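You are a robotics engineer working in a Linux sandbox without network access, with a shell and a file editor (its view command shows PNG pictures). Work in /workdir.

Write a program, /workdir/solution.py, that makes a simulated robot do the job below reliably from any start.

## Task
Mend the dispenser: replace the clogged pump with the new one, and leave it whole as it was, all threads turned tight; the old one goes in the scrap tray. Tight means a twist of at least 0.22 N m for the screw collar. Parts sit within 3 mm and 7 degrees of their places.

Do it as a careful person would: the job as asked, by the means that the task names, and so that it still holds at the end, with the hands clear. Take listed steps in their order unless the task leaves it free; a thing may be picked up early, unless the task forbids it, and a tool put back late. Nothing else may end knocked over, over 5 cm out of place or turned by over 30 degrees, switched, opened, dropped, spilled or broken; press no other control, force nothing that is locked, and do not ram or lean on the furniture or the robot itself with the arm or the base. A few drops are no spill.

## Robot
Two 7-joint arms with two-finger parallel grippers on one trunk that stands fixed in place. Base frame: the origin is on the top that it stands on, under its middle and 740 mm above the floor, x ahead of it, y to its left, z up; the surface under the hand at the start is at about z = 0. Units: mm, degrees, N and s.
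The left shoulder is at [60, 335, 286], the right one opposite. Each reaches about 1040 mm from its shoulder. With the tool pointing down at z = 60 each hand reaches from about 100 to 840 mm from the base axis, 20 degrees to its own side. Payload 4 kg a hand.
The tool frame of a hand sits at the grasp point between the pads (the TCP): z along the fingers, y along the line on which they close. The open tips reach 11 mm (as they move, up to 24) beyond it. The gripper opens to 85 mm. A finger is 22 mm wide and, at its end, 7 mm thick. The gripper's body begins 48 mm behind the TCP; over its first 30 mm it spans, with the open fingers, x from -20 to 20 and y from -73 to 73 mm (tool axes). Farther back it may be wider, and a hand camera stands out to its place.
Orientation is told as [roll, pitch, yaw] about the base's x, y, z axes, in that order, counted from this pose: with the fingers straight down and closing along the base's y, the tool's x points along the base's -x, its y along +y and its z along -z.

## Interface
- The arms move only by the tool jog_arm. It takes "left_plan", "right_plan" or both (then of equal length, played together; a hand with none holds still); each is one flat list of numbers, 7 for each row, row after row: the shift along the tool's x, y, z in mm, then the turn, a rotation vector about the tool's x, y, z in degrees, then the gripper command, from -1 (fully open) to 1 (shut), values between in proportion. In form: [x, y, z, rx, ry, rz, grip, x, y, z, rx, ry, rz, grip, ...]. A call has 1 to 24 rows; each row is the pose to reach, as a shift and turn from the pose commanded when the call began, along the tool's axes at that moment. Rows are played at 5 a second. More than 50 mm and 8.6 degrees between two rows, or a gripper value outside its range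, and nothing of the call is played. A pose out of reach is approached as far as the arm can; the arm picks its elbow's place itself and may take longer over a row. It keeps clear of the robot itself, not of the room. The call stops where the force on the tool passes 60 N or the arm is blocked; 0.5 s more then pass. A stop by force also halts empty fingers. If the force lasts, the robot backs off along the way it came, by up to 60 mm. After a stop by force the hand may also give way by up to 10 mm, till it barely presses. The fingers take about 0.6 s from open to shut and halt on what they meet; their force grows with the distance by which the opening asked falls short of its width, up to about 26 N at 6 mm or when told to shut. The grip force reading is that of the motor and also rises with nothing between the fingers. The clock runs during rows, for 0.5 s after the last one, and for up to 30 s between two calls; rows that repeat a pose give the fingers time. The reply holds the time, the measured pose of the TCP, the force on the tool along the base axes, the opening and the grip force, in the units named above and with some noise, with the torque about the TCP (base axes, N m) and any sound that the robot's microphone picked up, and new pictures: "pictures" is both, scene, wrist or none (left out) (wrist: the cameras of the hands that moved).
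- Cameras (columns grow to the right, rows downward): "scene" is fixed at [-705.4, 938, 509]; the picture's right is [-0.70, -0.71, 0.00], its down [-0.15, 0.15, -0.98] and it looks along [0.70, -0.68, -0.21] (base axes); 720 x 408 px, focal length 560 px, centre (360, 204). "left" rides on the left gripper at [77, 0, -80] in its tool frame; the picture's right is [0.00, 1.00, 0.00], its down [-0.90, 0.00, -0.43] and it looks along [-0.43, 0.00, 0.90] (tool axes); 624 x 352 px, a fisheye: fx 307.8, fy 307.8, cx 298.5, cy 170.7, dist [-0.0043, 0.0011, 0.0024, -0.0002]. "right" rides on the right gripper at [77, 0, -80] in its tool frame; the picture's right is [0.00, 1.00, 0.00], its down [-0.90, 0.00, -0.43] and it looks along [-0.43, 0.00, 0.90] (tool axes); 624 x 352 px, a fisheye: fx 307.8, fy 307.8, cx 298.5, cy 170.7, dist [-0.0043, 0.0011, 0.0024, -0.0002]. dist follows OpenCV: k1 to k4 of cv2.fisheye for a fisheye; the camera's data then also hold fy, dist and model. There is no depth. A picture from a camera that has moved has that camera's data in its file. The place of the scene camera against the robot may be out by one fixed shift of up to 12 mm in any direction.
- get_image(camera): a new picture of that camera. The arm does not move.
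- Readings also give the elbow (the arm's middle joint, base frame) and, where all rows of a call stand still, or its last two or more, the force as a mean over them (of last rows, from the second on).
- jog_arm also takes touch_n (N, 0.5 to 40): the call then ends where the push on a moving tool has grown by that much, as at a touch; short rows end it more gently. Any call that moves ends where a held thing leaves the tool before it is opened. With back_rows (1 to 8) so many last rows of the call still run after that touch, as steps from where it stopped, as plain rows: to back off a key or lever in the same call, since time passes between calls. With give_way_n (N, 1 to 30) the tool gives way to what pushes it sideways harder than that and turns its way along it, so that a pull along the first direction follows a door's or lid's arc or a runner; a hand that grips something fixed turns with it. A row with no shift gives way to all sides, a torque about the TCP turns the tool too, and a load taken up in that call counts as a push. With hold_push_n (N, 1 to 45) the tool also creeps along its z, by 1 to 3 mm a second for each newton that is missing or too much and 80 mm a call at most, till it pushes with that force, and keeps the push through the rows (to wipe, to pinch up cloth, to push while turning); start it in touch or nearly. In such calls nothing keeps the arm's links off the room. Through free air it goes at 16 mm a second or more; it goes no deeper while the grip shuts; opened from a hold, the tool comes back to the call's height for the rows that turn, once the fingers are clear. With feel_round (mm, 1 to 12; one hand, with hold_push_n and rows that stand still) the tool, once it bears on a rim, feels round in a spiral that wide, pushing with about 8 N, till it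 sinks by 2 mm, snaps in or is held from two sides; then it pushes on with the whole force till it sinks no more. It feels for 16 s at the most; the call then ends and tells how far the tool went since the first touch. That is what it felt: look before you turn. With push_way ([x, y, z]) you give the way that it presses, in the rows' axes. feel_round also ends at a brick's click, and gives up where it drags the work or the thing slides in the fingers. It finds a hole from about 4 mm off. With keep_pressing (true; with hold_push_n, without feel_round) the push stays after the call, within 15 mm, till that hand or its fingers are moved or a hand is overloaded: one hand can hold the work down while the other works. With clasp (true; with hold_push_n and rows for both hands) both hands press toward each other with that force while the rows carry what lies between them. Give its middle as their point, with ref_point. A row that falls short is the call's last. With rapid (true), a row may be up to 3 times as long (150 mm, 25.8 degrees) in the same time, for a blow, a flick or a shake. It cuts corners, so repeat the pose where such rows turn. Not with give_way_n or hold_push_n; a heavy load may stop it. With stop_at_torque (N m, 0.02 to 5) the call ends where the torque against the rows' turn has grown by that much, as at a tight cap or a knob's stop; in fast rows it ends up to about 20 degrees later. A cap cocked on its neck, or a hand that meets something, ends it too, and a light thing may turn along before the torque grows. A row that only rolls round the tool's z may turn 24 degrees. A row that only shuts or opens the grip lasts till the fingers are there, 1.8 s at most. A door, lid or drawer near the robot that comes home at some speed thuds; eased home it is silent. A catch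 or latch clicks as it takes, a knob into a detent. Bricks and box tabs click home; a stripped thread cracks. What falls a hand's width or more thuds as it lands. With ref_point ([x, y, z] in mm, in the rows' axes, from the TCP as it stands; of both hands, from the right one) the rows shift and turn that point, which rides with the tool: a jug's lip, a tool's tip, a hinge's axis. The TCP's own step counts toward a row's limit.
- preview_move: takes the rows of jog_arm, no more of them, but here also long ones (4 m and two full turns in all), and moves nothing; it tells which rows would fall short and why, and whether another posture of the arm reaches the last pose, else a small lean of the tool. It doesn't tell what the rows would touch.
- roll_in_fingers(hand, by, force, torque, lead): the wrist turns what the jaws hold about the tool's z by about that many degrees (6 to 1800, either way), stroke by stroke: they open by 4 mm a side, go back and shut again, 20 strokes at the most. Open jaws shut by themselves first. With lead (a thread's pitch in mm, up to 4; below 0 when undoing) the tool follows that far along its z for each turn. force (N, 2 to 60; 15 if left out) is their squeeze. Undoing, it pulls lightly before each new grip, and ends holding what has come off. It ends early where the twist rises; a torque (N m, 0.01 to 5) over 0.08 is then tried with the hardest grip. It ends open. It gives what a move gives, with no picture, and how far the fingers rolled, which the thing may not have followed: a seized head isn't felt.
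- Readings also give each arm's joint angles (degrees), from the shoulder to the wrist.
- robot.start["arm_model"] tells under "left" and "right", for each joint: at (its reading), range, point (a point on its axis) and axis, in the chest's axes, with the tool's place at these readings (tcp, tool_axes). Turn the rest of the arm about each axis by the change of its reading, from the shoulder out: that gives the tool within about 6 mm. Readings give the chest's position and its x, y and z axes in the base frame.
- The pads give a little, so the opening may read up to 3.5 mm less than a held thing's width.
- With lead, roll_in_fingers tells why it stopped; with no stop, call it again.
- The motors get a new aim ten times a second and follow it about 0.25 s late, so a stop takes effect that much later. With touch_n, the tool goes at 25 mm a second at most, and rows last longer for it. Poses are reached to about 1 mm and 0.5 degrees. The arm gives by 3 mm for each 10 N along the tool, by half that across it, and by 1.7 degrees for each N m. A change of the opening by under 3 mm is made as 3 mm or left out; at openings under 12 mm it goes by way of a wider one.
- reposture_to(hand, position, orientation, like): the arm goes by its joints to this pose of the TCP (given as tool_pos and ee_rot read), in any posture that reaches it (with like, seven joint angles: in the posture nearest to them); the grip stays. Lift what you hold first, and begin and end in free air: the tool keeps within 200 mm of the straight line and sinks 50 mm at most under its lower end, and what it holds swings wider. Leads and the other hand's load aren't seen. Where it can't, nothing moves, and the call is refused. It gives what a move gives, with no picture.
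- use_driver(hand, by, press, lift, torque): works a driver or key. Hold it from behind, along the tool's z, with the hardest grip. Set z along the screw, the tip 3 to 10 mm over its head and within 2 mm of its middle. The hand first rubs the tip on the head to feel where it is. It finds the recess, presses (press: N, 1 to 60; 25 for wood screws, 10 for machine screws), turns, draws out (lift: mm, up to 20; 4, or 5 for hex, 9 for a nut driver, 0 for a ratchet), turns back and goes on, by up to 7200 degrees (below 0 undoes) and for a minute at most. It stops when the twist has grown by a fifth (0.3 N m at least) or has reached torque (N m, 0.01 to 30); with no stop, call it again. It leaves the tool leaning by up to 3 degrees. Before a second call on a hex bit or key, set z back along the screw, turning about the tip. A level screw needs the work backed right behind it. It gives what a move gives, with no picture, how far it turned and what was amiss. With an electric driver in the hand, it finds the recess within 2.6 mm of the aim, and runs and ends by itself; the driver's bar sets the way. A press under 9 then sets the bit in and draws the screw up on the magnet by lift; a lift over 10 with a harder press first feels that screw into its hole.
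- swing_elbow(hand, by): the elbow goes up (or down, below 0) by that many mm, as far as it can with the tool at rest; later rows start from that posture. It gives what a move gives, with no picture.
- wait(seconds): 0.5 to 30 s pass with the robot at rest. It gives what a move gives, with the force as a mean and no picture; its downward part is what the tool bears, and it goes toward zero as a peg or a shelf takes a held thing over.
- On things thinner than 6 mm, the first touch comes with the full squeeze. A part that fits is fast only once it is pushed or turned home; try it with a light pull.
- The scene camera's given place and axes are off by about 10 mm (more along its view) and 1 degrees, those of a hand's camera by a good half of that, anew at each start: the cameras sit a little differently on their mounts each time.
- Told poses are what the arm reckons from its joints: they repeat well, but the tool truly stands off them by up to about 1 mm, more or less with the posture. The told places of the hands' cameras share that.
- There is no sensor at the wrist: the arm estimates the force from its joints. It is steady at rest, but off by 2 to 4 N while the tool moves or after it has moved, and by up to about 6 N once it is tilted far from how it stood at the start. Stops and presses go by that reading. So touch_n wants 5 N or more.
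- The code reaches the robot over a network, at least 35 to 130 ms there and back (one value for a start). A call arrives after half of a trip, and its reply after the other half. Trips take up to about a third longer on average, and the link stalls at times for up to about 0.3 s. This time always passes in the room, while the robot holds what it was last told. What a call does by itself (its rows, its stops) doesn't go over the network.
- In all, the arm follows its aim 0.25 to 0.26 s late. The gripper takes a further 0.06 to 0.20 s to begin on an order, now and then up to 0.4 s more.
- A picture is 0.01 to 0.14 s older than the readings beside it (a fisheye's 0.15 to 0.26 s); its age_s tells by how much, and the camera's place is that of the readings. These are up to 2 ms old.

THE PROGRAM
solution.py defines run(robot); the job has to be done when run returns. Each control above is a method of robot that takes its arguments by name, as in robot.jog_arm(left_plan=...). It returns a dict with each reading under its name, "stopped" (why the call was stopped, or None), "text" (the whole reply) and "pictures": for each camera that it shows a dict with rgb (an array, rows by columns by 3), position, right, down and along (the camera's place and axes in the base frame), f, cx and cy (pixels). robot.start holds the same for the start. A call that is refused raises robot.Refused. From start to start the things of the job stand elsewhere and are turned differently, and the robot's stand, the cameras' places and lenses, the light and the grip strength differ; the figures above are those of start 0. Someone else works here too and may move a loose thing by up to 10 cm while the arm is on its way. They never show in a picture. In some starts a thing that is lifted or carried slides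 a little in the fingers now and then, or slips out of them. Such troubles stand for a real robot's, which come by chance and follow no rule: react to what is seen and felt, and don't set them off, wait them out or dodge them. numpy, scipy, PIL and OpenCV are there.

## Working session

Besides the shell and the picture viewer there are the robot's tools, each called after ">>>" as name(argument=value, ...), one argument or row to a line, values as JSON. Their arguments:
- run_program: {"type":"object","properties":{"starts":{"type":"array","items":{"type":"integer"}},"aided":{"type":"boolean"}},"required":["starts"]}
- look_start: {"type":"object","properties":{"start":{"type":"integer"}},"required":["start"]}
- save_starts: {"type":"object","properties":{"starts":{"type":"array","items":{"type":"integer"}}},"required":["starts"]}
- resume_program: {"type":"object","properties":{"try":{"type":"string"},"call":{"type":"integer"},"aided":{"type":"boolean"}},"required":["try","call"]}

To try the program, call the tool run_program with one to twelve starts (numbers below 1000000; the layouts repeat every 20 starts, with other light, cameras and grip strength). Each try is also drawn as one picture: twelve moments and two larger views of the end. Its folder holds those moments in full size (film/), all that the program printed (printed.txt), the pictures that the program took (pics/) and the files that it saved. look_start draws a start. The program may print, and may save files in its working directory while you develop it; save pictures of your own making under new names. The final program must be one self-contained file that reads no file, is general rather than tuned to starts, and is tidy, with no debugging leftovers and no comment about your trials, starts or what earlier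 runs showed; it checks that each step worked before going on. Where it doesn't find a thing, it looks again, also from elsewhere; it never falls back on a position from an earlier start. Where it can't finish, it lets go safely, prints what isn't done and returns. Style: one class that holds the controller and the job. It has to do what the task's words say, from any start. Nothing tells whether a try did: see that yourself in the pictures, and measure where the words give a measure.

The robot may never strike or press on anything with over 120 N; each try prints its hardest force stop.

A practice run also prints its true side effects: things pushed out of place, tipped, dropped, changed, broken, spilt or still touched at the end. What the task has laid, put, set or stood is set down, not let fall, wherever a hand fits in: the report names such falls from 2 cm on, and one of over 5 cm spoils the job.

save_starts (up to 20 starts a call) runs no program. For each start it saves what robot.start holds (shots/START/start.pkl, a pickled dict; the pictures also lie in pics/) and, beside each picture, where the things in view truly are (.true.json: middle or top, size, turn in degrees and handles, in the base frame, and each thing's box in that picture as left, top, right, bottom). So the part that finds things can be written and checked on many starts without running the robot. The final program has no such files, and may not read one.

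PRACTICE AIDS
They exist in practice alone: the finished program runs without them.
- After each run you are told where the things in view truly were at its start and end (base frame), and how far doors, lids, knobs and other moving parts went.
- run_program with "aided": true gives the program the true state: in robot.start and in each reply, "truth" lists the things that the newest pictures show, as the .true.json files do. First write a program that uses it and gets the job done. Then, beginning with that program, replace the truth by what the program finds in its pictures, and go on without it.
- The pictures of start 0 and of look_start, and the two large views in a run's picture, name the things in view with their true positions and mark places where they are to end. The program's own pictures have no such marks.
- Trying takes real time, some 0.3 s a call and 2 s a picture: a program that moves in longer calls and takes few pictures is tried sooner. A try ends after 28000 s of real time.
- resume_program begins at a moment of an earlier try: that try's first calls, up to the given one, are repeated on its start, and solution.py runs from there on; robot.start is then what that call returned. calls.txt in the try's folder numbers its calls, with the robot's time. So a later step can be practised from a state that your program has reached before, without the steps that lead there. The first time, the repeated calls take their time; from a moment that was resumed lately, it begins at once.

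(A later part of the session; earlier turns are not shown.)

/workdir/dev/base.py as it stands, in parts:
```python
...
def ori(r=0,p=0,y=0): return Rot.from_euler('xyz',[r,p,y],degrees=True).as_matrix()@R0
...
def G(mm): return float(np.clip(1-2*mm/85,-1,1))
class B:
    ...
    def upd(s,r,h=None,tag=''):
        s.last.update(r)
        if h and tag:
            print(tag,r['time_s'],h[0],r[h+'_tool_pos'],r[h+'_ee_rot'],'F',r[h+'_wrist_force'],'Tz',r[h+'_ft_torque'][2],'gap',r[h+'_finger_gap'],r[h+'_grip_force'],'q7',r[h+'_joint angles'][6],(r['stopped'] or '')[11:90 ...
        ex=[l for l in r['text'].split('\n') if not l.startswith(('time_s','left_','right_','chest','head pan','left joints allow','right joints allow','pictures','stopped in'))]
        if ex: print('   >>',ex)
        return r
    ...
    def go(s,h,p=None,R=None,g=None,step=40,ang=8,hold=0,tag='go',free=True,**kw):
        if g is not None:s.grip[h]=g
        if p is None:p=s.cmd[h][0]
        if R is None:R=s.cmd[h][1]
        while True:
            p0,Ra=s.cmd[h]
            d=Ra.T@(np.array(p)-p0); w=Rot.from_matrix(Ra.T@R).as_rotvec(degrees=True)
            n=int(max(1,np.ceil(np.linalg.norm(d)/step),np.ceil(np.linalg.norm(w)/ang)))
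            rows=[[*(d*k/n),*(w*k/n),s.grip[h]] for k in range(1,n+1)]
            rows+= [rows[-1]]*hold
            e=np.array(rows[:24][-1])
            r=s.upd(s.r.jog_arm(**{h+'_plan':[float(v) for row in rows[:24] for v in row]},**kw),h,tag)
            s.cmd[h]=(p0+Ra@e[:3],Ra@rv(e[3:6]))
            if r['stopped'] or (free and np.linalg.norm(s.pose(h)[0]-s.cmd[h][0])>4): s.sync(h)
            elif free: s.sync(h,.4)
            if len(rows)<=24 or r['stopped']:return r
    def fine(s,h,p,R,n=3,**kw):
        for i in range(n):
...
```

>>> run_program(
  starts=[0,1,2,3,4,5],
  aided=true,
)

```text
start 0: the program did not end by itself; ended at 27396 s after 23920 calls; force stops 0; side effects: pump old is still touched; picture: runs/010_start0/film.png
truly, at the start (base frame, mm): new pump middle [194.0, 305.0, 116.0], turned -90.0 degrees; stroke sleeve middle [154.0, 105.0, 173.0], turned -90.0 degrees; pump head middle [127.0, 105.0, 218.0], turned -90.0 degrees; screw collar middle [154.0, 105.0, 146.0], turned -90.0 degrees; clogged pump middle [154.0, 105.0, 123.0], turned -90.0 degrees; scrap tray top [134.0, -195.0, 4.0], turned -90.0 degrees; leaflet middle [382.0, -186.0, 133.0], turned -90.0 degrees
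truly, at the end (base frame, mm): new pump middle [194.0, 305.0, 116.0], turned -90.0 degrees; stroke sleeve middle [369.0, 235.0, 10.0], turned -91.0 degrees; pump head middle [344.0, 160.0, 16.0], turned -89.0 degrees; screw collar middle [370.0, 309.0, 10.0], turned -10.0 degrees; clogged pump middle [219.0, -59.0, 290.0], turned 156.0 degrees; scrap tray top [134.0, -195.0, 4.0], turned -90.0 degrees; slow hardener can middle [154.0, 105.0, 79.0], turned -90.0 degrees; leaflet middle [382.0, -186.0, 133.0], turned -90.0 degrees; scrap tray middle [134.0, -195.0, 16.0], turned -90.0 degrees
, 5.6, 336.0] [-0.1, -0.2, 82.8] F [-2.7, 1.5, 2.1] Tz -0.26 gap 11.6 26.2 q7 1.5 
   >> ['left hand out of reach, approached as far as the arm can: row 3 (row 3: the arm would meet the other arm; short by 5.0 mm and 1.0 degrees)']
lay 27385.5 l [227.1, 5.5, 336.0] [-0.1, -0.2, 82.8] F [-2.8, 1.6, 1.9] Tz -0.27 gap 11.6 25.8 q7 1.5 
   >> ['left hand out of reach, approached as far as the arm can: row 3 (row 3: the arm would meet the other arm; short by 5.0 mm and 1.0 degrees)']
lay 27386.6 l [227.1, 5.6, 336.0] [-0.1, -0.2, 82.8] F [-2.7, 1.7, 2.1] Tz -0.27 gap 11.6 25.7 q7 1.5 
   >> ['left hand out of reach, approached as far as the arm can: row 3 (row 3: the arm would meet the other arm; short by 5.0 mm and 1.0 degrees)']
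lay 27387.8 l [227.1, 5.6, 336.0] [-0.1, -0.2, 82.8] F [-2.8, 1.6, 2.1] Tz -0.24 gap 11.6 25.8 q7 1.5 
   >> ['left hand out of reach, approached as far as the arm can: row 3 (row 3: the arm would meet the other arm; short by 5.0 mm and 1.0 degrees)']
lay 27388.9 l [227.1, 5.6, 336.0] [-0.1, -0.2, 82.8] F [-2.9, 1.8, 1.9] Tz -0.26 gap 11.6 26.1 q7 1.5 
   >> ['left hand out of reach, approached as far as the arm can: row 3 (row 3: the arm would meet the other arm; short by 5.0 mm and 1.0 degrees)']
lay 27390.1 l [227.1, 5.6, 336.0] [-0.1, -0.2, 82.8] F [-2.9, 1.7, 1.9] Tz -0.25 gap 11.6 26.1 q7 1.5 
   >> ['left hand out of reach, approached as far as the arm can: row 3 (row 3: the arm would meet the other arm; short by 5.0 mm and 1.0 degrees)']
lay 27391.2 l [227.1, 5.6, 336.0] [-0.1, -0.2, 82.8] F [-2.8, 1.8, 2.1] Tz -0.27 gap 11.6 25.3 q7 1.5 
   >> ['left hand out of reach, approached as far as the arm can: row 3 (row 3: the arm would meet the other arm; short by 5.0 mm and 1.0 degrees)']
lay 27392.3 l [227.1, 5.6, 336.0] [-0.1, -0.2, 82.8] F [-2.9, 1.8, 1.8] Tz -0.27 gap 11.6 25.6 q7 1.5 
   >> ['left hand out of reach, approached as far as the arm can: row 3 (row 3: the arm would meet the other arm; short by 5.0 mm and 1.0 degrees)']
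lay 27393.5 l [227.1, 5.6, 336.0] [-0.1, -0.2, 82.8] F [-2.8, 1.6, 2.0] Tz -0.27 gap 11.6 26.2 q7 1.5 
   >> ['left hand out of reach, approached as far as the arm can: row 3 (row 3: the arm would meet the other arm; short by 5.0 mm and 1.0 degrees)']
lay 27394.6 l [227.1, 5.6, 336.0] [-0.1, -0.2, 82.8] F [-2.8, 1.6, 2.1] Tz -0.26 gap 11.6 25.8 q7 1.5 
   >> ['left hand out of reach, approached as far as the arm can: row 3 (row 3: the arm would meet the other arm; short by 5.0 mm and 1.0 degrees)']

start 1: the program ran to its end; ended at 425 s after 196 calls; force stops 0; side effects: none; picture: runs/010_start1/film.png
truly, at the start (base frame, mm): new pump middle [194.0, 305.0, 116.0], turned -90.0 degrees; stroke sleeve middle [154.0, 105.0, 173.0], turned -90.0 degrees; pump head middle [127.0, 105.0, 218.0], turned -90.0 degrees; screw collar middle [154.0, 105.0, 146.0], turned -90.0 degrees; clogged pump middle [154.0, 105.0, 123.0], turned -90.0 degrees; scrap tray top [134.0, -195.0, 4.0], turned -90.0 degrees; leaflet middle [387.0, -141.0, 133.0], turned -89.0 degrees
truly, at the end (base frame, mm): new pump middle [154.0, 106.0, 122.0], turned -90.0 degrees; stroke sleeve middle [154.0, 106.0, 173.0], turned -75.0 degrees; pump head middle [127.0, 104.0, 218.0], turned -85.0 degrees; screw collar middle [154.0, 106.0, 146.0], turned -26.0 degrees; clogged pump middle [133.0, -194.0, 18.0], turned 81.0 degrees; scrap tray top [134.0, -195.0, 4.0], turned -90.0 degrees; slow hardener can middle [154.0, 106.0, 79.0], turned -90.0 degrees; leaflet middle [387.0, -141.0, 133.0], turned -89.0 degrees
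 tilt 0 rel [  0.3  -1.2 137.7] gap 68.1 t 347.5
     stroke sleeve [371. 236.  10.] yaw -90.0 tilt 0 rel [  1.2  -0.5 137.2] gap 43.2 t 351.4
     stroke sleeve [461. 224.  10.] yaw -88.0 tilt 0 rel [90.  12.3 62.2] gap 43.2 t 353.3
     stroke sleeve [461. 224.  10.] yaw -88.0 tilt 0 rel [ 0.3  0.3 16.9] gap 43.2 t 357.0
fingers 358.5 l [460.7, 224.1, 27.0] [-0.1, 0.1, -179.6] F [-0.1, 0.6, 0.3] Tz 0.09 gap 20.8 40.8 q7 38.3 
     stroke sleeve [461. 224.  50.] yaw -88.0 tilt 0 rel [-0.3  0.2 17. ] gap 20.8 t 359.7
     stroke sleeve [155. 105. 263.] yaw -74.0 tilt 0 rel [-0.5 -0.7 16.8] gap 20.3 t 364.8
on 372.2 l [154.2, 105.3, 235.4] [0.0, 0.0, -180.0] F [-1.0, -0.2, -0.7] Tz 0.11 gap 20.3 40.9 q7 -13.2 
on 377.6 l [154.2, 105.4, 188.6] [0.0, 0.0, -180.0] F [-1.0, 0.0, -0.1] Tz 0.17 gap 20.3 41.0 q7 -9.9 
on 378.9 l [154.3, 105.3, 187.6] [0.0, 0.0, -180.0] F [-1.4, -1.0, 1.2] Tz -0.02 gap 20.3 41.2 q7 -9.8 row 2 (left hand): the force on the tool changed by as much as was asked; the c
fingers 380.4 l [154.3, 105.3, 187.6] [0.0, 0.0, -180.0] F [-1.1, -1.0, 0.4] Tz -0.02 gap 45.2 0.0 q7 -9.8 
     stroke sleeve [154. 106. 173.] yaw -75.0 tilt 0 rel [ 0.3 -1.1 97.5] gap 45.2 t 382.0
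     pump head [344. 161.  16.] yaw -91.0 tilt 0 rel [-26.   -0.4 139.5] gap 54.3 t 385.2
     pump head [344. 161.  16.] yaw -91.0 tilt 0 rel [-27.3   0.   63.9] gap 54.3 t 388.0
     pump head [344. 161.  16.] yaw -91.0 tilt 0 rel [-26.7  -0.1  18.6] gap 54.3 t 390.5
fingers 391.8 l [370.7, 160.3, 34.9] [0.0, 0.0, 179.0] F [-0.9, 0.4, 0.5] Tz 0.11 gap 31.7 40.8 q7 32.4 
     pump head [344. 161.  56.] yaw -91.0 tilt 0 rel [-26.5   0.2  19.5] gap 31.7 t 393.0
     pump head [127. 105. 261.] yaw -90.0 tilt 0 rel [-26.5  -0.2  19.2] gap 31.7 t 396.9
on 401.6 l [153.7, 105.3, 253.7] [0.0, 0.1, 180.0] F [-1.0, 1.1, -1.1] Tz 0.11 gap 31.7 40.4 q7 -15.3 row 11 (left hand): the force on the tool changed by as much as was asked; the 
feel 420.1 l [155.9, 106.0, 238.0] [-0.2, -0.4, -178.9] F [-6.0, -0.2, 8.4] Tz -0.08 gap 31.7 40.6 q7 -16.3 
   >> ['the left tool went since the first touch: [2.4, 0.8, 0.5]']
on 421.3 l [155.4, 105.9, 237.9] [-0.1, -0.4, 179.8] F [-2.8, 0.3, 0.4] Tz 0.03 gap 31.7 40.7 q7 -15.6 row 3 (left hand): the force on the tool changed by as much as was asked; the c
fingers 422.8 l [157.1, 106.4, 238.0] [-0.1, -0.4, 179.8] F [-1.2, 0.0, -0.4] Tz 0.04 gap 55.1 0.0 q7 -15.5 
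     pump head [127. 104. 218.] yaw -85.0 tilt 3 rel [-27.9   1.9  72.3] gap 55.1 t 423.9

start 2: the program ran to its end; ended at 393 s after 190 calls; force stops 0; side effects: none; picture: runs/010_start2/film.png
truly, at the start (base frame, mm): new pump middle [194.0, 305.0, 116.0], turned -90.0 degrees; stroke sleeve middle [154.0, 105.0, 173.0], turned -90.0 degrees; pump head middle [127.0, 105.0, 218.0], turned -90.0 degrees; screw collar middle [154.0, 105.0, 146.0], turned -90.0 degrees; clogged pump middle [154.0, 105.0, 123.0], turned -90.0 degrees; scrap tray top [134.0, -195.0, 4.0], turned -90.0 degrees; leaflet middle [388.0, -188.0, 133.0], turned -89.0 degrees
truly, at the end (base frame, mm): new pump middle [154.0, 105.0, 122.0], turned -89.0 degrees; stroke sleeve middle [155.0, 105.0, 173.0], turned -90.0 degrees; pump head middle [127.0, 105.0, 217.0], turned -90.0 degrees; screw collar middle [154.0, 105.0, 146.0], turned -24.0 degrees; clogged pump middle [132.0, -195.0, 18.0], turned 86.0 degrees; scrap tray top [134.0, -195.0, 4.0], turned -90.0 degrees; slow hardener can middle [154.0, 105.0, 79.0], turned -89.0 degrees; leaflet middle [388.0, -188.0, 133.0], turned -89.0 degrees
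 174.0] [-0.3, 0.3, 48.6] F [-1.0, -0.8, 3.2] Tz 0.07 gap 67.2 0.1 q7 51.2 t the wrist rose to the torque asked for
   >> ['fingers rolled: 710.0', 'strokes: 6', 'stopped: the twist at the wrist rose to the torque asked for']
     screw collar [154. 105. 146.] yaw -24.0 tilt 0 rel [ 0.   0.7 28. ] gap 67.2 t 328.7
     new pump [154. 105. 122.] yaw -89.0 tilt 0 rel [  0.6  -0.4 138. ] gap 67.2 t 337.4
     stroke sleeve [370. 235.  10.] yaw -90.0 tilt 0 rel [ -0.4   0.6 137.2] gap 43.3 t 340.8
     stroke sleeve [370. 235.  10.] yaw -90.0 tilt 0 rel [-0.6  0.1 61.9] gap 43.3 t 343.4
     stroke sleeve [370. 235.  10.] yaw -90.0 tilt 0 rel [ 0.2  0.9 16.6] gap 43.3 t 345.8
fingers 347.2 l [369.7, 235.8, 26.8] [-0.1, 0.2, -180.0] F [-1.7, -0.4, 3.4] Tz 0.12 gap 20.8 30.1 q7 48.4 
     stroke sleeve [370. 235.  51.] yaw -90.0 tilt 0 rel [ 0.2 -0.3 16.3] gap 20.8 t 348.4
     stroke sleeve [154. 105. 263.] yaw -90.0 tilt 0 rel [ 0.  -0.1 16.5] gap 20.8 t 352.2
on 357.8 l [154.2, 104.7, 234.9] [0.0, 0.2, 179.7] F [-2.0, -0.7, 0.8] Tz 0.03 gap 20.8 29.8 q7 -7.0 
on 363.4 l [154.3, 104.7, 189.5] [-0.1, 0.1, -179.8] F [-0.3, -1.8, 2.7] Tz 0.05 gap 20.8 30.0 q7 -3.8 row 24 (left hand): the force on the tool changed by as much as was asked; the 
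fingers 364.6 l [154.3, 104.7, 189.4] [-0.1, 0.1, -179.8] F [0.0, -1.8, 2.2] Tz 0.08 gap 44.7 0.1 q7 -3.8 
     stroke sleeve [155. 105. 173.] yaw -90.0 tilt 0 rel [ 2.   0.5 97.4] gap 44.7 t 366.1
     pump head [344. 160.  16.] yaw -90.0 tilt 0 rel [-24.5  -0.7 138.4] gap 54.0 t 369.5
     pump head [344. 160.  16.] yaw -90.0 tilt 0 rel [-27.   -0.5  63.5] gap 54.0 t 372.1
     pump head [344. 160.  16.] yaw -90.0 tilt 0 rel [-26.9  -0.4  19.4] gap 54.0 t 374.5
fingers 375.9 l [370.7, 159.7, 35.4] [0.0, 0.3, 179.9] F [-2.3, 0.0, 1.6] Tz -0.04 gap 31.5 29.3 q7 34.4 
     pump head [345. 161.  56.] yaw -90.0 tilt 0 rel [-26.2  -0.5  19.5] gap 31.5 t 377.1
     pump head [127. 105. 260.] yaw -90.0 tilt 0 rel [-26.5  -0.7  19.7] gap 31.5 t 380.7
on 386.7 l [153.7, 105.1, 246.0] [-0.1, -0.1, -179.9] F [-0.8, -0.3, 1.5] Tz -0.05 gap 31.5 29.7 q7 -10.0 
on 389.1 l [153.7, 105.0, 238.5] [-0.1, -0.1, -180.0] F [-0.7, -0.9, 2.7] Tz 0.02 gap 31.5 29.9 q7 -9.6 row 9 (left hand): the force on the tool changed by as much as was asked; the c
fingers 390.2 l [153.6, 105.0, 238.4] [-0.1, -0.1, -180.0] F [-0.7, -1.1, 2.0] Tz 0.03 gap 55.2 0.0 q7 -9.6 
     pump head [127. 105. 217.] yaw -90.0 tilt 3 rel [-26.9  -0.2  72.9] gap 55.2 t 391.4

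start 3: the simulator could not run this start; take another

start 4: the program ran to its end; ended at 381 s after 192 calls; force stops 0; side effects: none; picture: runs/010_start4/film.png
truly, at the start (base frame, mm): new pump middle [194.0, 305.0, 116.0], turned -90.0 degrees; stroke sleeve middle [154.0, 105.0, 173.0], turned -90.0 degrees; pump head middle [127.0, 105.0, 218.0], turned -90.0 degrees; screw collar middle [154.0, 105.0, 146.0], turned -90.0 degrees; clogged pump middle [154.0, 105.0, 123.0], turned -90.0 degrees; scrap tray top [134.0, -195.0, 4.0], turned -90.0 degrees; leaflet middle [393.0, -165.0, 133.0], turned -90.0 degrees
truly, at the end (base frame, mm): new pump middle [154.0, 106.0, 123.0], turned -94.0 degrees; stroke sleeve middle [154.0, 105.0, 173.0], turned -90.0 degrees; pump head middle [127.0, 105.0, 218.0], turned -90.0 degrees; screw collar middle [153.0, 106.0, 147.0], turned 34.0 degrees; clogged pump middle [132.0, -187.0, 18.0], turned 75.0 degrees; scrap tray top [134.0, -195.0, 4.0], turned -90.0 degrees; slow hardener can middle [153.0, 106.0, 79.0], turned -90.0 degrees; leaflet middle [393.0, -165.0, 133.0], turned -90.0 degrees
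 -1.8, 1.1] Tz 0.02 gap 20.8 39.0 q7 55.2 ut on nothing
   >> ['fingers rolled: 670.0', 'strokes: 4', 'stopped: the grip shut on nothing']
     screw collar [153. 106. 147.] yaw 34.0 tilt 0 rel [-1.3  0.1 34.8] gap 20.8 t 315.9
     new pump [153. 106. 123.] yaw -94.0 tilt 0 rel [ -0.7  -0.8 137.5] gap 68.0 t 324.3
     stroke sleeve [371. 235.  10.] yaw -90.0 tilt 0 rel [  0.9   1.1 137.5] gap 42.8 t 327.7
     stroke sleeve [371. 235.  10.] yaw -90.0 tilt 0 rel [-0.2 -0.3 62.4] gap 42.8 t 329.5
     stroke sleeve [371. 235.  10.] yaw -90.0 tilt 0 rel [-0.1  0.1 16.7] gap 42.8 t 331.9
fingers 333.8 l [371.0, 235.1, 26.8] [0.1, 0.1, 179.9] F [1.4, -0.6, 1.3] Tz 0.15 gap 20.8 39.0 q7 47.9 
     stroke sleeve [371. 235.  51.] yaw -90.0 tilt 0 rel [-0.  -0.  16.7] gap 20.8 t 335.0
     stroke sleeve [153. 105. 262.] yaw -90.0 tilt 0 rel [-0.6 -0.3 17. ] gap 20.8 t 338.8
on 345.1 l [154.3, 104.6, 235.6] [-0.1, 0.1, 179.9] F [2.0, -0.9, 1.3] Tz 0.08 gap 20.8 39.3 q7 -7.7 
on 350.5 l [154.0, 104.8, 189.9] [0.2, -0.3, 180.0] F [1.4, 0.4, 5.9] Tz -0.03 gap 20.8 38.4 q7 -3.6 
on 351.6 l [154.1, 104.8, 189.9] [0.2, -0.3, 180.0] F [2.3, 0.1, 2.3] Tz -0.15 gap 20.8 38.6 q7 -3.6 row 3 (left hand): the force on the tool changed by as much as was asked; the c
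fingers 352.8 l [154.1, 104.8, 189.9] [0.2, -0.3, 180.0] F [2.4, -0.2, 1.3] Tz -0.16 gap 44.9 0.1 q7 -3.6 
     stroke sleeve [154. 105. 173.] yaw -90.0 tilt 0 rel [ 0.3  0.1 97.1] gap 44.9 t 354.3
     pump head [344. 160.  16.] yaw -89.0 tilt 0 rel [-25.5   0.4 139.7] gap 53.6 t 357.5
     pump head [344. 160.  16.] yaw -89.0 tilt 0 rel [-26.1   0.2  64.2] gap 53.6 t 360.0
     pump head [344. 160.  16.] yaw -89.0 tilt 0 rel [-27.2   0.2  19. ] gap 53.6 t 362.4
fingers 363.9 l [370.9, 160.8, 35.2] [0.2, 0.2, -179.0] F [1.7, -1.0, 1.6] Tz -0.01 gap 31.6 38.5 q7 33.8 
     pump head [344. 160.  56.] yaw -89.0 tilt 0 rel [-27.   -0.8  19.3] gap 31.6 t 365.1
     pump head [126. 105. 260.] yaw -90.0 tilt 0 rel [-27.2  -0.7  19.5] gap 31.6 t 368.9
on 374.8 l [153.9, 105.5, 246.7] [0.0, 0.1, -179.9] F [2.1, -0.6, 2.1] Tz 0.07 gap 31.6 39.0 q7 -10.4 
on 377.4 l [154.5, 105.1, 238.4] [0.0, 0.1, -179.9] F [2.1, -0.1, 2.6] Tz 0.06 gap 31.6 38.8 q7 -9.4 row 10 (left hand): the force on the tool changed by as much as was asked; the 
fingers 378.7 l [154.5, 105.1, 238.4] [0.0, 0.1, -179.9] F [2.2, -0.2, 1.8] Tz 0.05 gap 55.2 0.1 q7 -9.4 
     pump head [127. 105. 218.] yaw -90.0 tilt 1 rel [-26.3   0.3  72.3] gap 55.2 t 379.9

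start 5: the program ran to its end; ended at 409 s after 188 calls; force stops 0; side effects: none; picture: runs/010_start5/film.png
truly, at the start (base frame, mm): new pump middle [194.0, 305.0, 116.0], turned -90.0 degrees; stroke sleeve middle [154.0, 105.0, 173.0], turned -90.0 degrees; pump head middle [127.0, 105.0, 218.0], turned -90.0 degrees; screw collar middle [154.0, 105.0, 146.0], turned -90.0 degrees; clogged pump middle [154.0, 105.0, 123.0], turned -90.0 degrees; scrap tray top [134.0, -195.0, 4.0], turned -90.0 degrees; leaflet middle [393.0, -165.0, 133.0], turned -90.0 degrees
truly, at the end (base frame, mm): new pump middle [155.0, 106.0, 122.0], turned -89.0 degrees; stroke sleeve middle [421.0, 300.0, 10.0], turned -90.0 degrees; pump head middle [128.0, 105.0, 218.0], turned -90.0 degrees; screw collar middle [155.0, 106.0, 146.0], turned -24.0 degrees; clogged pump middle [130.0, -195.0, 18.0], turned 86.0 degrees; scrap tray top [134.0, -195.0, 4.0], turned -90.0 degrees; slow hardener can middle [155.0, 106.0, 79.0], turned -90.0 degrees; leaflet middle [393.0, -165.0, 133.0], turned -90.0 degrees
154. 106. 146.] yaw -25.0 tilt 0 rel [-0.5  0.9 34. ] gap 20.7 t 333.0
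     new pump [154. 106. 122.] yaw -89.0 tilt 0 rel [ -0.2  -0.8 138.1] gap 68.7 t 341.8
     stroke sleeve [370. 235.  10.] yaw -90.0 tilt 0 rel [  0.4   0.2 136.5] gap 42.9 t 345.4
     stroke sleeve [370. 235.  10.] yaw -90.0 tilt 0 rel [-1.  -0.  61.7] gap 42.9 t 347.9
     stroke sleeve [421. 300.  10.] yaw -90.0 tilt 0 rel [ 51.9 -63.9  17.2] gap 42.9 t 350.5
fingers 352.5 l [369.6, 235.7, 27.0] [0.1, 0.0, 179.9] F [0.2, 1.0, -0.6] Tz 0.16 gap 0.0 29.7 q7 48.6 
     stroke sleeve [421. 300.  10.] yaw -90.0 tilt 0 rel [ 51.1 -65.   58.1] gap 0.0 t 353.6
     stroke sleeve [421. 300.  10.] yaw -90.0 tilt 0 rel [ 266.7 -194.4  271. ] gap 0.0 t 357.5
on 361.4 l [154.5, 104.9, 244.9] [0.0, -0.1, -180.0] F [0.6, 2.3, -0.2] Tz 0.15 gap 0.0 29.9 q7 -7.7 row 12 (left hand): the force on the tool changed by as much as was asked; the 
feel 378.6 l [157.1, 103.5, 245.0] [-0.2, 0.0, 179.4] F [0.0, 6.6, 8.6] Tz 0.06 gap 0.0 29.9 q7 -8.9 
   >> ['the left tool went since the first touch: [2.7, -1.5, 0.0]']
on 379.8 l [156.4, 102.8, 245.2] [-0.2, 0.0, 179.9] F [0.3, 3.6, 2.4] Tz 0.1 gap 0.0 29.9 q7 -9.5 row 3 (left hand): the force on the tool changed by as much as was asked; the c
fingers 381.1 l [156.0, 102.7, 244.9] [0.1, -0.1, 179.8] F [-0.2, 2.3, -0.1] Tz 0.14 gap 45.3 0.0 q7 -9.3 
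     stroke sleeve [421. 300.  10.] yaw -90.0 tilt 0 rel [ 267.3 -197.2  259.1] gap 45.3 t 382.1
     pump head [344. 160.  16.] yaw -90.0 tilt 0 rel [-26.3   0.5 138.8] gap 54.0 t 385.3
     pump head [344. 160.  16.] yaw -90.0 tilt 0 rel [-26.8  -0.6  63.8] gap 54.0 t 387.8
     pump head [344. 160.  16.] yaw -90.0 tilt 0 rel [-26.7   0.3  18.3] gap 54.0 t 390.3
fingers 391.7 l [370.6, 159.9, 35.9] [-0.2, 0.3, 179.8] F [0.8, 1.9, 2.8] Tz 0.16 gap 31.5 39.7 q7 33.5 
     pump head [344. 159.  55.] yaw -90.0 tilt 0 rel [-26.    0.7  20.4] gap 31.5 t 392.9
     pump head [127. 104. 260.] yaw -90.0 tilt 0 rel [-26.7   0.4  19.4] gap 31.5 t 396.6
on 402.7 l [154.3, 105.4, 245.9] [0.1, 0.0, 180.0] F [0.4, 1.2, -1.7] Tz 0.17 gap 31.5 39.2 q7 -11.7 
on 405.1 l [154.4, 105.6, 238.4] [0.1, 0.0, 179.9] F [0.9, 1.9, -0.3] Tz 0.13 gap 31.5 40.2 q7 -10.3 row 9 (left hand): the force on the tool changed by as much as was asked; the c
fingers 406.3 l [154.4, 105.5, 238.3] [0.1, 0.0, 179.9] F [0.7, 1.6, -1.0] Tz 0.12 gap 55.2 0.0 q7 -10.3 
     pump head [128. 105. 218.] yaw -90.0 tilt 1 rel [-26.   -0.7  71.6] gap 55.2 t 407.4
```

```bash
cd /workdir; python3 - <<'EOF'
s=open('dev/base.py').read()
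s=s.replace("        while True:\n            p0,Ra","        for _ in range(4):\n            p0,Ra").replace("            if len(rows)<=24 or r['stopped']:return r\n","            if len(rows)<=24 or r['stopped']:break\n        return r\n")
s=s.replace("        s.last.update(r)\n","        s.last.update(r); s.calls=getattr(s,'calls',0)+1\n        if s.calls>400: raise SystemExit('call budget')\n")
open('dev/base.py','w').write(s)
EOF
ls -la --time-style=full-iso runs/ | tail -7 | cut -c30-; head -60 runs/010_start0/printed.txt | grep -n -i 'reach\|over\|out' | cut -c1-220 | head -8
for s in 1 2 4 5; do echo == $s; grep -v '^fingers' runs/010_start$s/printed.txt | sed 's/(left hand).*//' | grep '>>\|^roll\|^lay\|^over\|^in\|^seat' | cut -c1-170; done
```

```text
6 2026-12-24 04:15:26.710471514 +0000 009_start10
6 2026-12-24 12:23:41.663542221 +0000 010_start0
6 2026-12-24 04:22:30.838487016 +0000 010_start1
6 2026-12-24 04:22:04.418486050 +0000 010_start2
6 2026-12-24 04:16:30.978473863 +0000 010_start3
6 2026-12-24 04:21:25.670484634 +0000 010_start4
6 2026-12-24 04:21:48.394485465 +0000 010_start5
29:out 177.5 l [165.5, 113.7, 346.1] [-1.0, -84.9, -142.0] F [-0.2, 2.0, 2.0] Tz -0.02 gap 11.6 25.6 q7 -18.1 
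31:   >> ['left hand out of reach, approached as far as the arm can: row 2 (row 2: the arm would meet the other arm; short by 37.0 mm and 5.0 degrees)']
32:over 185.1 l [227.7, 11.4, 345.0] [0.0, -0.1, 84.8] F [-0.3, 1.8, 0.8] Tz -0.05 gap 11.6 26.3 q7 29.5 
33:   >> ['left hand out of reach, approached as far as the arm can: row 1 (row 1: the arm would meet the other arm; short by 19.0 mm and 8.0 degrees)']
36:   >> ['left hand out of reach, approached as far as the arm can: row 1 (row 1: the arm would meet the other arm; short by 31.0 mm and 8.0 degrees)']
39:   >> ['left hand out of reach, approached as far as the arm can: row 10 (row 10: the arm would meet the other arm; short by 4.0 mm and 1.0 degrees)']
41:   >> ['left hand out of reach, approached as far as the arm can: row 3 (row 3: the arm would meet the other arm; short by 5.0 mm and 1.0 degrees)']
43:   >> ['left hand out of reach, approached as far as the arm can: row 3 (row 3: the arm would meet the other arm; short by 5.0 mm and 1.0 degrees)']
== 1
roll 145.7 l [154.5, 105.3, 187.1] [-0.6, 0.7, -99.7] F [-0.3, -0.9, -0.3] Tz -0.13 gap 46.3 40.5 q7 -148.9  off its thread and is still held
   >> ['fingers rolled: -800.0', 'strokes: 5', 'stopped: it has come off its thread and is still held']
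seat 148.2 l [155.0, 105.2, 181.2] [-0.6, 0.4, -99.7] F [-0.4, -0.7, 1.1] Tz 0.24 gap 46.3 40.6 q7 -148.9 row 10 
over 197.1 l [204.4, -194.8, 299.8] [0.1, -0.1, -0.1] F [-0.9, 0.9, -0.9] Tz -0.09 gap 11.7 40.5 q7 90.4 
lay 204.6 l [205.3, -194.5, 39.3] [0.2, 0.6, 0.0] F [-1.5, 1.0, 0.5] Tz 0.15 gap 11.7 40.8 q7 81.9 row 24 
in 237.8 l [153.6, 105.3, 234.7] [-0.1, 0.1, -179.8] F [-0.4, -1.4, 0.4] Tz 0.28 gap 12.0 40.5 q7 -64.4 
in 238.8 l [153.8, 105.2, 225.2] [-0.1, 0.1, 179.8] F [-1.2, -0.1, 0.2] Tz 0.2 gap 12.0 40.4 q7 -64.7 
in 241.9 l [154.2, 104.9, 212.5] [-0.1, 0.0, 179.8] F [-2.3, 0.3, 0.4] Tz 0.08 gap 12.0 40.8 q7 -66.0 row 13 
roll 338.8 l [154.4, 104.6, 180.2] [0.5, 0.0, 49.3] F [-1.3, -0.7, -1.7] Tz -0.12 gap 20.8 40.5 q7 52.3 ut on nothing
   >> ['fingers rolled: 708.0', 'strokes: 5', 'stopped: the grip shut on nothing']
   >> ['the left tool went since the first touch: [2.4, 0.8, 0.5]']
== 2
roll 142.2 l [154.9, 105.4, 187.9] [-0.6, 0.2, -99.8] F [-1.7, -0.5, 0.4] Tz 0.01 gap 46.4 29.4 q7 -147.7  off its thread and is still held
   >> ['fingers rolled: -800.0', 'strokes: 5', 'stopped: it has come off its thread and is still held']
seat 144.2 l [154.9, 105.3, 181.6] [-0.6, 0.2, -99.9] F [-2.1, -0.3, 0.8] Tz -0.03 gap 46.4 29.4 q7 -148.2 row 7 
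over 191.1 l [205.1, -194.5, 299.8] [-0.1, -0.1, 0.3] F [-1.3, -1.3, 1.0] Tz 0.07 gap 11.5 29.9 q7 90.0 
lay 198.9 l [205.0, -195.0, 38.1] [-0.2, 0.2, -0.1] F [-0.5, -1.7, 1.6] Tz 0.01 gap 11.5 29.8 q7 81.2 row 24 
in 233.8 l [154.1, 105.4, 234.4] [0.1, 0.0, 179.9] F [-1.5, -1.0, 2.0] Tz 0.18 gap 12.0 29.5 q7 -63.5 
in 234.8 l [154.2, 104.8, 224.5] [0.1, 0.0, 179.8] F [-1.9, -0.7, 1.6] Tz 0.08 gap 12.0 30.5 q7 -64.4 
in 238.1 l [153.9, 105.5, 211.6] [0.0, 0.0, 179.9] F [-1.8, -1.6, 2.0] Tz 0.07 gap 12.0 29.8 q7 -65.7 row 14 
roll 328.7 l [154.5, 104.8, 174.0] [-0.3, 0.3, 48.6] F [-1.0, -0.8, 3.2] Tz 0.07 gap 67.2 0.1 q7 51.2 t the wrist rose to the torque asked for
   >> ['fingers rolled: 710.0', 'strokes: 6', 'stopped: the twist at the wrist rose to the torque asked for']
== 4
roll 139.8 l [153.3, 105.3, 186.7] [0.6, -0.2, -100.0] F [3.0, -0.7, 0.1] Tz -0.31 gap 46.4 39.0 q7 -149.3  off its thread and is still held
   >> ['fingers rolled: -800.0', 'strokes: 5', 'stopped: it has come off its thread and is still held']
seat 141.8 l [153.6, 104.8, 181.6] [0.7, -0.2, -100.1] F [1.5, -0.8, 2.3] Tz -0.04 gap 46.4 38.7 q7 -150.0 row 7 
over 186.3 l [204.6, -195.5, 299.9] [0.0, -0.1, 0.1] F [2.6, -0.1, 1.8] Tz 0.01 gap 11.6 38.9 q7 89.7 
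lay 193.7 l [205.2, -195.4, 38.5] [-0.1, 0.1, -0.4] F [1.7, -0.3, 2.1] Tz 0.01 gap 11.6 38.2 q7 80.9 row 24 
in 226.7 l [153.8, 104.9, 229.7] [0.0, 0.0, -180.0] F [1.2, -0.3, 2.3] Tz 0.09 gap 12.0 38.4 q7 -64.1 
in 227.4 l [153.9, 104.6, 225.1] [0.0, 0.0, -180.0] F [1.5, -1.2, 1.9] Tz 0.2 gap 12.0 38.7 q7 -64.6 
in 230.7 l [153.7, 105.0, 211.5] [0.0, 0.0, -180.0] F [2.7, -0.7, 2.4] Tz 0.19 gap 12.0 38.8 q7 -66.0 row 14 
roll 315.9 l [151.5, 106.0, 181.8] [-2.0, 0.5, 49.6] F [2.7, -1.8, 1.1] Tz 0.02 gap 20.8 39.0 q7 55.2 ut on nothing
   >> ['fingers rolled: 670.0', 'strokes: 4', 'stopped: the grip shut on nothing']
== 5
roll 140.6 l [154.6, 104.9, 186.5] [-0.5, 0.0, -99.8] F [1.1, 2.3, -0.9] Tz 0.0 gap 46.5 39.6 q7 -148.2  off its thread and is still held
   >> ['fingers rolled: -800.0', 'strokes: 5', 'stopped: it has come off its thread and is still held']
seat 142.6 l [154.0, 105.3, 180.5] [-0.5, 0.1, -99.8] F [0.5, 2.1, -0.2] Tz 0.32 gap 46.5 39.3 q7 -149.0 row 7 
over 189.8 l [204.5, -194.9, 299.9] [-0.1, -0.3, -0.1] F [0.1, 3.2, -0.4] Tz 0.22 gap 11.7 39.6 q7 88.8 
lay 197.2 l [204.8, -194.9, 37.6] [-0.2, 0.7, -0.1] F [0.5, 2.9, 4.8] Tz 0.15 gap 11.7 40.1 q7 79.9 
lay 198.8 l [205.2, -195.4, 33.9] [-0.2, 0.2, 0.0] F [1.9, 1.7, -0.2] Tz 0.14 gap 11.7 39.7 q7 79.3 row 5 
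   >> ['left hand out of reach, approached as far as the arm can: row 5 (row 5: the arm would meet the other arm; short by 11.0 mm and 0.0 degrees)']
in 233.6 l [154.6, 104.6, 234.9] [0.2, 0.2, 179.9] F [0.3, 1.2, -0.5] Tz 0.12 gap 12.0 39.8 q7 -63.4 
in 234.6 l [154.1, 104.8, 225.6] [0.2, 0.3, 179.9] F [0.2, 0.6, 0.4] Tz 0.19 gap 12.0 39.6 q7 -64.3 
in 238.1 l [154.2, 104.1, 211.7] [0.0, 0.1, 179.9] F [0.5, 0.4, -1.2] Tz 0.17 gap 12.0 39.5 q7 -66.2 row 15 
roll 333.0 l [154.2, 104.8, 180.0] [0.1, -0.4, 49.6] F [-0.2, -0.3, -0.5] Tz 0.09 gap 20.7 39.7 q7 51.0 ut on nothing
   >> ['fingers rolled: 708.0', 'strokes: 5', 'stopped: the grip shut on nothing']
   >> ['the left tool went since the first touch: [2.7, -1.5, 0.0]']
```

```bash
cd /workdir; for s in 1 5; do echo == $s; grep '^     ' runs/010_start$s/printed.txt | awk '{g=$(NF-2); if (g<13 || (g>19&&g<22) || (g>30&&g<33)|| (g>45.4&&g<47)) print}' | sed 's/  */ /g' ; done; python3 - <<'EOF'
import pickle,glob
for s in (0,1,2):
    for f in sorted(glob.glob(f'/workdir/runs/010_start{s}/v*.pkl'))[17:21]:
        p,l,t=pickle.load(open(f,'rb')); print(s,l['left_tool_pos'],l['left_joint angles'],l['left_elbow'],l['right_elbow'])
EOF
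```

```text
== 1
 pump head [127. 106. 218.] yaw -91.0 tilt 1 rel [-26.7 -1.2 19.4] gap 31.7 t 25.4
 pump head [127. 106. 256.] yaw -91.0 tilt 1 rel [-26.6 -0.6 18.8] gap 31.7 t 26.9
 pump head [343. 160. 251.] yaw -91.0 tilt 1 rel [-27.1 -0.8 19.5] gap 31.7 t 29.6
 stroke sleeve [154. 106. 243.] yaw -90.0 tilt 0 rel [ 0.4 -0.8 16.9] gap 20.8 t 51.4
 stroke sleeve [369. 234. 254.] yaw -90.0 tilt 0 rel [-0.3 0.2 16.2] gap 20.8 t 54.2
 screw collar [155. 106. 155.] yaw -10.0 tilt 0 rel [ 0.9 -0.8 19.5] gap 46.3 t 157.0
 screw collar [155. 106. 250.] yaw -10.0 tilt 0 rel [ 0.8 -0.7 20.3] gap 46.3 t 159.8
 screw collar [370. 309. 250.] yaw -10.0 tilt 0 rel [ 0.6 0.3 20. ] gap 46.3 t 162.9
 clogged pump [153. 105. 123.] yaw -101.0 tilt 0 rel [71.5 -0.8 21.1] gap 11.7 t 183.6
 clogged pump [153. 105. 273.] yaw -101.0 tilt 0 rel [71.5 -0.8 21.6] gap 11.7 t 186.9
 clogged pump [ 132. -194. 279.] yaw 83.0 tilt 85 rel [72.4 0.6 20.7] gap 11.7 t 197.1
 clogged pump [ 133. -194. 48.] yaw 81.0 tilt 83 rel [71.7 1.3 22.2] gap 11.7 t 199.1
 new pump [194. 306. 271.] yaw -90.0 tilt 0 rel [ 0.6 -0.6 89.8] gap 12.0 t 227.8
 new pump [155. 106. 260.] yaw -90.0 tilt 0 rel [ 0.2 -0.5 90. ] gap 12.0 t 232.2
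 screw collar [371. 310. 50.] yaw -11.0 tilt 0 rel [ 0. 0.4 19.9] gap 46.0 t 258.4
 screw collar [154. 105. 260.] yaw -11.0 tilt 0 rel [ 0.4 -0.4 19.5] gap 46.0 t 262.7
 screw collar [155. 105. 155.] yaw -11.0 tilt 0 rel [ 0.5 -0.3 19.4] gap 46.0 t 272.8
 screw collar [154. 105. 146.] yaw -26.0 tilt 0 rel [-0. 0.3 34.2] gap 20.8 t 338.8
 stroke sleeve [461. 224. 50.] yaw -88.0 tilt 0 rel [-0.3 0.2 17. ] gap 20.8 t 359.7
 stroke sleeve [155. 105. 263.] yaw -74.0 tilt 0 rel [-0.5 -0.7 16.8] gap 20.3 t 364.8
 pump head [344. 161. 56.] yaw -91.0 tilt 0 rel [-26.5 0.2 19.5] gap 31.7 t 393.0
 pump head [127. 105. 261.] yaw -90.0 tilt 0 rel [-26.5 -0.2 19.2] gap 31.7 t 396.9
== 5
 pump head [127. 105. 218.] yaw -90.0 tilt 2 rel [-27.2 0. 19. ] gap 31.5 t 23.5
 pump head [126. 105. 256.] yaw -90.0 tilt 2 rel [-28.2 -0.3 19.3] gap 31.5 t 25.0
 pump head [343. 159. 251.] yaw -90.0 tilt 2 rel [-26.8 -0.2 19.2] gap 31.5 t 27.6
 stroke sleeve [154. 105. 244.] yaw -90.0 tilt 0 rel [-0.3 -0.1 16.3] gap 20.7 t 48.2
 stroke sleeve [368. 234. 254.] yaw -90.0 tilt 0 rel [-0.6 0.3 16.2] gap 20.7 t 51.0
 screw collar [154. 105. 155.] yaw -10.0 tilt 0 rel [-0.1 -0.2 19.6] gap 46.5 t 150.9
 screw collar [154. 105. 250.] yaw -10.0 tilt 0 rel [-0.7 0.1 20.2] gap 46.5 t 153.5
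 screw collar [369. 309. 250.] yaw -10.0 tilt 0 rel [-1. 0. 20.2] gap 46.5 t 156.5
 clogged pump [154. 105. 123.] yaw -88.0 tilt 0 rel [71.7 0.4 19.3] gap 11.7 t 176.7
 clogged pump [155. 105. 273.] yaw -88.0 tilt 0 rel [71.3 -0. 19.9] gap 11.7 t 179.9
 clogged pump [ 132. -195. 280.] yaw 86.0 tilt 85 rel [72.6 -0.2 19.5] gap 11.7 t 189.8
 clogged pump [ 132. -195. 50.] yaw 87.0 tilt 85 rel [72.3 -0.3 19.5] gap 11.7 t 191.7
 new pump [193. 305. 270.] yaw -90.0 tilt 0 rel [-0.4 0.4 89.6] gap 12.0 t 222.5
 new pump [153. 105. 261.] yaw -90.0 tilt 0 rel [-0.7 0.2 89.9] gap 12.0 t 228.2
 new pump [154. 104. 123.] yaw -90.0 tilt 0 rel [ -0.2 1.7 147.5] gap 45.6 t 240.6
 screw collar [369. 310. 50.] yaw -9.0 tilt 0 rel [ 0.4 0.6 19.6] gap 46.5 t 250.7
 screw collar [155. 106. 260.] yaw -10.0 tilt 0 rel [ 0.7 -0.5 20.3] gap 46.5 t 255.5
 screw collar [155. 106. 155.] yaw -10.0 tilt 0 rel [ 0.9 -0.6 19.5] gap 45.9 t 266.0
 screw collar [154. 106. 146.] yaw -25.0 tilt 0 rel [-0.5 0.9 34. ] gap 20.7 t 333.0
 stroke sleeve [421. 300. 10.] yaw -90.0 tilt 0 rel [ 51.1 -65. 58.1] gap 0.0 t 353.6
 stroke sleeve [421. 300. 10.] yaw -90.0 tilt 0 rel [ 266.7 -194.4 271. ] gap 0.0 t 357.5
 pump head [344. 159. 55.] yaw -90.0 tilt 0 rel [-26. 0.7 20.4] gap 31.5 t 392.9
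 pump head [127. 104. 260.] yaw -90.0 tilt 0 rel [-26.7 0.4 19.4] gap 31.5 t 396.6
0 [220.8, 156.0, 201.7] [2.0, 53.7, 5.2, 113.8, -36.3, 97.8, -4.1] [400.0, 324.1, 534.0] [206.0, -88.9, 598.9]
0 [164.8, 113.8, 195.9] [6.5, 53.4, 2.4, 124.0, -42.2, 88.3, -0.5] [396.0, 296.9, 537.1] [206.2, -89.0, 597.9]
0 [165.5, 113.7, 346.1] [6.2, 29.5, 1.9, 123.0, -43.6, 106.0, -18.1] [265.9, 313.2, 652.0] [206.1, -88.9, 599.0]
0 [227.7, 11.4, 345.0] [42.3, 8.0, -23.1, 91.6, 3.2, 81.1, 29.5] [105.8, 296.0, 703.2] [206.0, -88.9, 598.9]
1 [221.1, 155.4, 201.6] [1.6, 53.6, 4.6, 113.9, -36.3, 97.4, -4.6] [399.0, 325.9, 535.0] [60.9, -372.1, 705.1]
1 [165.1, 113.3, 196.1] [6.2, 53.2, 1.7, 124.0, -42.1, 87.9, -0.8] [396.0, 299.1, 538.1] [60.9, -372.1, 705.1]
1 [165.7, 113.8, 346.1] [5.6, 29.7, 1.1, 122.9, -43.5, 105.9, -18.0] [268.0, 315.0, 651.0] [60.9, -372.1, 705.1]
1 [204.4, -194.8, 299.8] [56.4, 38.4, -39.1, 60.6, 23.2, 88.1, 90.4] [209.3, 119.0, 618.1] [60.9, -372.1, 705.1]
2 [220.7, 155.7, 201.9] [1.2, 53.7, 3.9, 113.8, -36.0, 97.2, -5.0] [399.0, 329.0, 534.9] [72.9, -244.1, 697.9]
2 [165.8, 113.6, 196.2] [5.6, 53.4, 1.1, 123.9, -41.9, 87.7, -1.3] [396.9, 301.9, 537.0] [72.9, -243.2, 698.0]
2 [165.6, 113.5, 346.4] [5.1, 29.5, 0.4, 122.9, -43.6, 105.6, -18.7] [267.1, 317.1, 651.8] [72.9, -243.2, 698.0]
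2 [205.1, -194.5, 299.8] [56.2, 38.2, -39.2, 60.9, 23.2, 87.8, 90.0] [209.1, 119.8, 618.9] [72.9, -243.2, 698.0]
```

```bash
cd /workdir
grep -n '27[0-9]\.[0-9] s' runs/010_start1/calls.txt; cat dev/base.py > solution.py; cat >> solution.py <<'EOF'
def run(robot):
    b=B(robot); h='left'; D=[154.3,105]
    def tq(n=3):
        v=[b.upd(robot.wait(seconds=0.5))['left_ft_torque'][2] for _ in range(n)]
        return v
    def tr():
        t=[t for t in robot.get_image(camera=h)['truth'] if 'collar' in t['name']][0]; return t['yaw'],t['tilt'],t['foot_top_z']
    for i in range(10):
        b.go(h,g=G(58),tag='')
        b.go(h,D+[174.6],ori(0,0,180),ang=8,tag='')
        b.go(h,g=1,tag='',free=False)
        r=b.go(h,D+[173.3],ori(0,0,60),ang=6,free=False,stop_at_torque=0.25,tag='')
        print(i,r['left_ee_rot'][2],r['left_wrist_force'],r['left_ft_torque'][2],r['left_finger_gap'],(r['stopped'] or '')[11:80],tr())
        if r['stopped']:break
    print(tq()); b.go(h,g=G(58),tag='',free=False); print(tq())
    b.go(h,D+[173.1],ori(0,0,180),ang=8,tag=''); print(tq())
    b.go(h,g=1,tag='',free=False); print(tq())
    for k in range(1,15):
        r=b.go(h,None,ori(0,0,180-1.5*k),ang=1,free=False,tag=''); print(k,r['left_ft_torque'][2],tq(),r['left_finger_gap'],tr())
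    b.go(h,g=G(58),tag='',free=False); print(tq(),tr())
EOF
```

```text
136:136 272.8 s jog_arm
137:137 272.9 s get_image
138:138 274.1 s jog_arm
139:139 274.9 s jog_arm
```

>>> resume_program(
  try="010_start1",
  call=137,
  aided=true,
)

```text
start 1: the program ran to its end; ended at 380 s after 100 calls; force stops 0; side effects: none; picture: runs/011_start1/film.png
truly, at the start (base frame, mm): new pump middle [194.0, 305.0, 116.0], turned -90.0 degrees; stroke sleeve middle [154.0, 105.0, 173.0], turned -90.0 degrees; pump head middle [127.0, 105.0, 218.0], turned -90.0 degrees; screw collar middle [154.0, 105.0, 146.0], turned -90.0 degrees; clogged pump middle [154.0, 105.0, 123.0], turned -90.0 degrees; scrap tray top [134.0, -195.0, 4.0], turned -90.0 degrees; leaflet middle [387.0, -141.0, 133.0], turned -89.0 degrees
truly, at the end (base frame, mm): new pump middle [154.0, 106.0, 123.0], turned -91.0 degrees; stroke sleeve middle [371.0, 236.0, 10.0], turned -90.0 degrees; pump head middle [344.0, 161.0, 16.0], turned -91.0 degrees; screw collar middle [154.0, 105.0, 152.0], turned 102.0 degrees; clogged pump middle [133.0, -194.0, 18.0], turned 81.0 degrees; scrap tray top [134.0, -195.0, 4.0], turned -90.0 degrees; slow hardener can middle [154.0, 105.0, 79.0], turned -91.0 degrees; scrap tray middle [134.0, -195.0, 16.0], turned -90.0 degrees; leaflet middle [387.0, -141.0, 133.0], turned -89.0 degrees
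0 60.3 [-2.5, 0.3, 0.6] 0.04 46.0  (-132.0, 0, [144.0, 163.0])
1 76.8 [-1.0, 1.5, -0.7] -0.13 45.5 row 19 (left hand): the torque grew by the amount asked; the commande (123.0, 0, [143.0, 162.0])
[-0.08, -0.08, -0.08]
[-0.1, -0.1, -0.11]
[-0.08, -0.08, -0.09]
[-0.04, -0.03, -0.04]
1 -0.04 [-0.05, -0.05, -0.04] 46.8 (121.0, 0, [143.0, 162.0])
2 -0.02 [-0.02, -0.02, -0.03] 46.8 (120.0, 0, [143.0, 162.0])
3 0.03 [0.02, 0.04, 0.04] 46.8 (119.0, 0, [142.0, 161.0])
4 0.03 [0.03, 0.03, 0.01] 46.8 (117.0, 0, [142.0, 161.0])
5 0.05 [0.05, 0.04, 0.05] 46.8 (116.0, 0, [142.0, 161.0])
6 0.02 [0.02, 0.0, 0.0] 46.8 (114.0, 0, [142.0, 161.0])
7 0.04 [0.03, 0.02, 0.03] 46.8 (112.0, 0, [142.0, 161.0])
8 0.07 [0.05, 0.05, 0.05] 46.8 (111.0, 0, [142.0, 161.0])
9 0.01 [0.0, -0.01, -0.02] 46.8 (110.0, 0, [142.0, 161.0])
10 0.02 [0.02, 0.02, 0.02] 46.8 (108.0, 0, [142.0, 161.0])
11 0.02 [0.03, 0.02, 0.03] 46.8 (106.0, 0, [142.0, 161.0])
12 -0.07 [-0.09, -0.1, -0.1] 46.8 (105.0, 0, [142.0, 161.0])
13 0.06 [0.05, 0.04, 0.04] 46.8 (104.0, 0, [142.0, 161.0])
14 0.04 [0.04, 0.03, 0.02] 46.8 (102.0, 0, [142.0, 161.0])
[0.0, 0.02, 0.0] (102.0, 0, [142.0, 161.0])
```

```bash
cd /workdir; python3 - <<'EOF'
s=open('solution.py').read()
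s=s.replace("stop_at_torque=0.25","stop_at_torque=0.3").replace("range(10)","range(14)").replace("ang=6,free","ang=5,free")
s=s.replace("        if r['stopped']:break\n    print(tq()); b.go(h,g=G(58),tag='',free=False); print(tq())\n","        a=r['left_ft_torque'][2]; c=b.go(h,g=G(58),tag='',free=False)['left_ft_torque'][2]; print('   held',round(a-c,2))\n        if a-c>.13:break\n")
s=s.replace("r['left_ft_torque'][2],tq(),","r['left_ft_torque'][2],r['left_wrist_force'][2],").replace("[11:80]","[11:17]")
open('solution.py','w').write(s)
EOF
```

```text
(no output)
```

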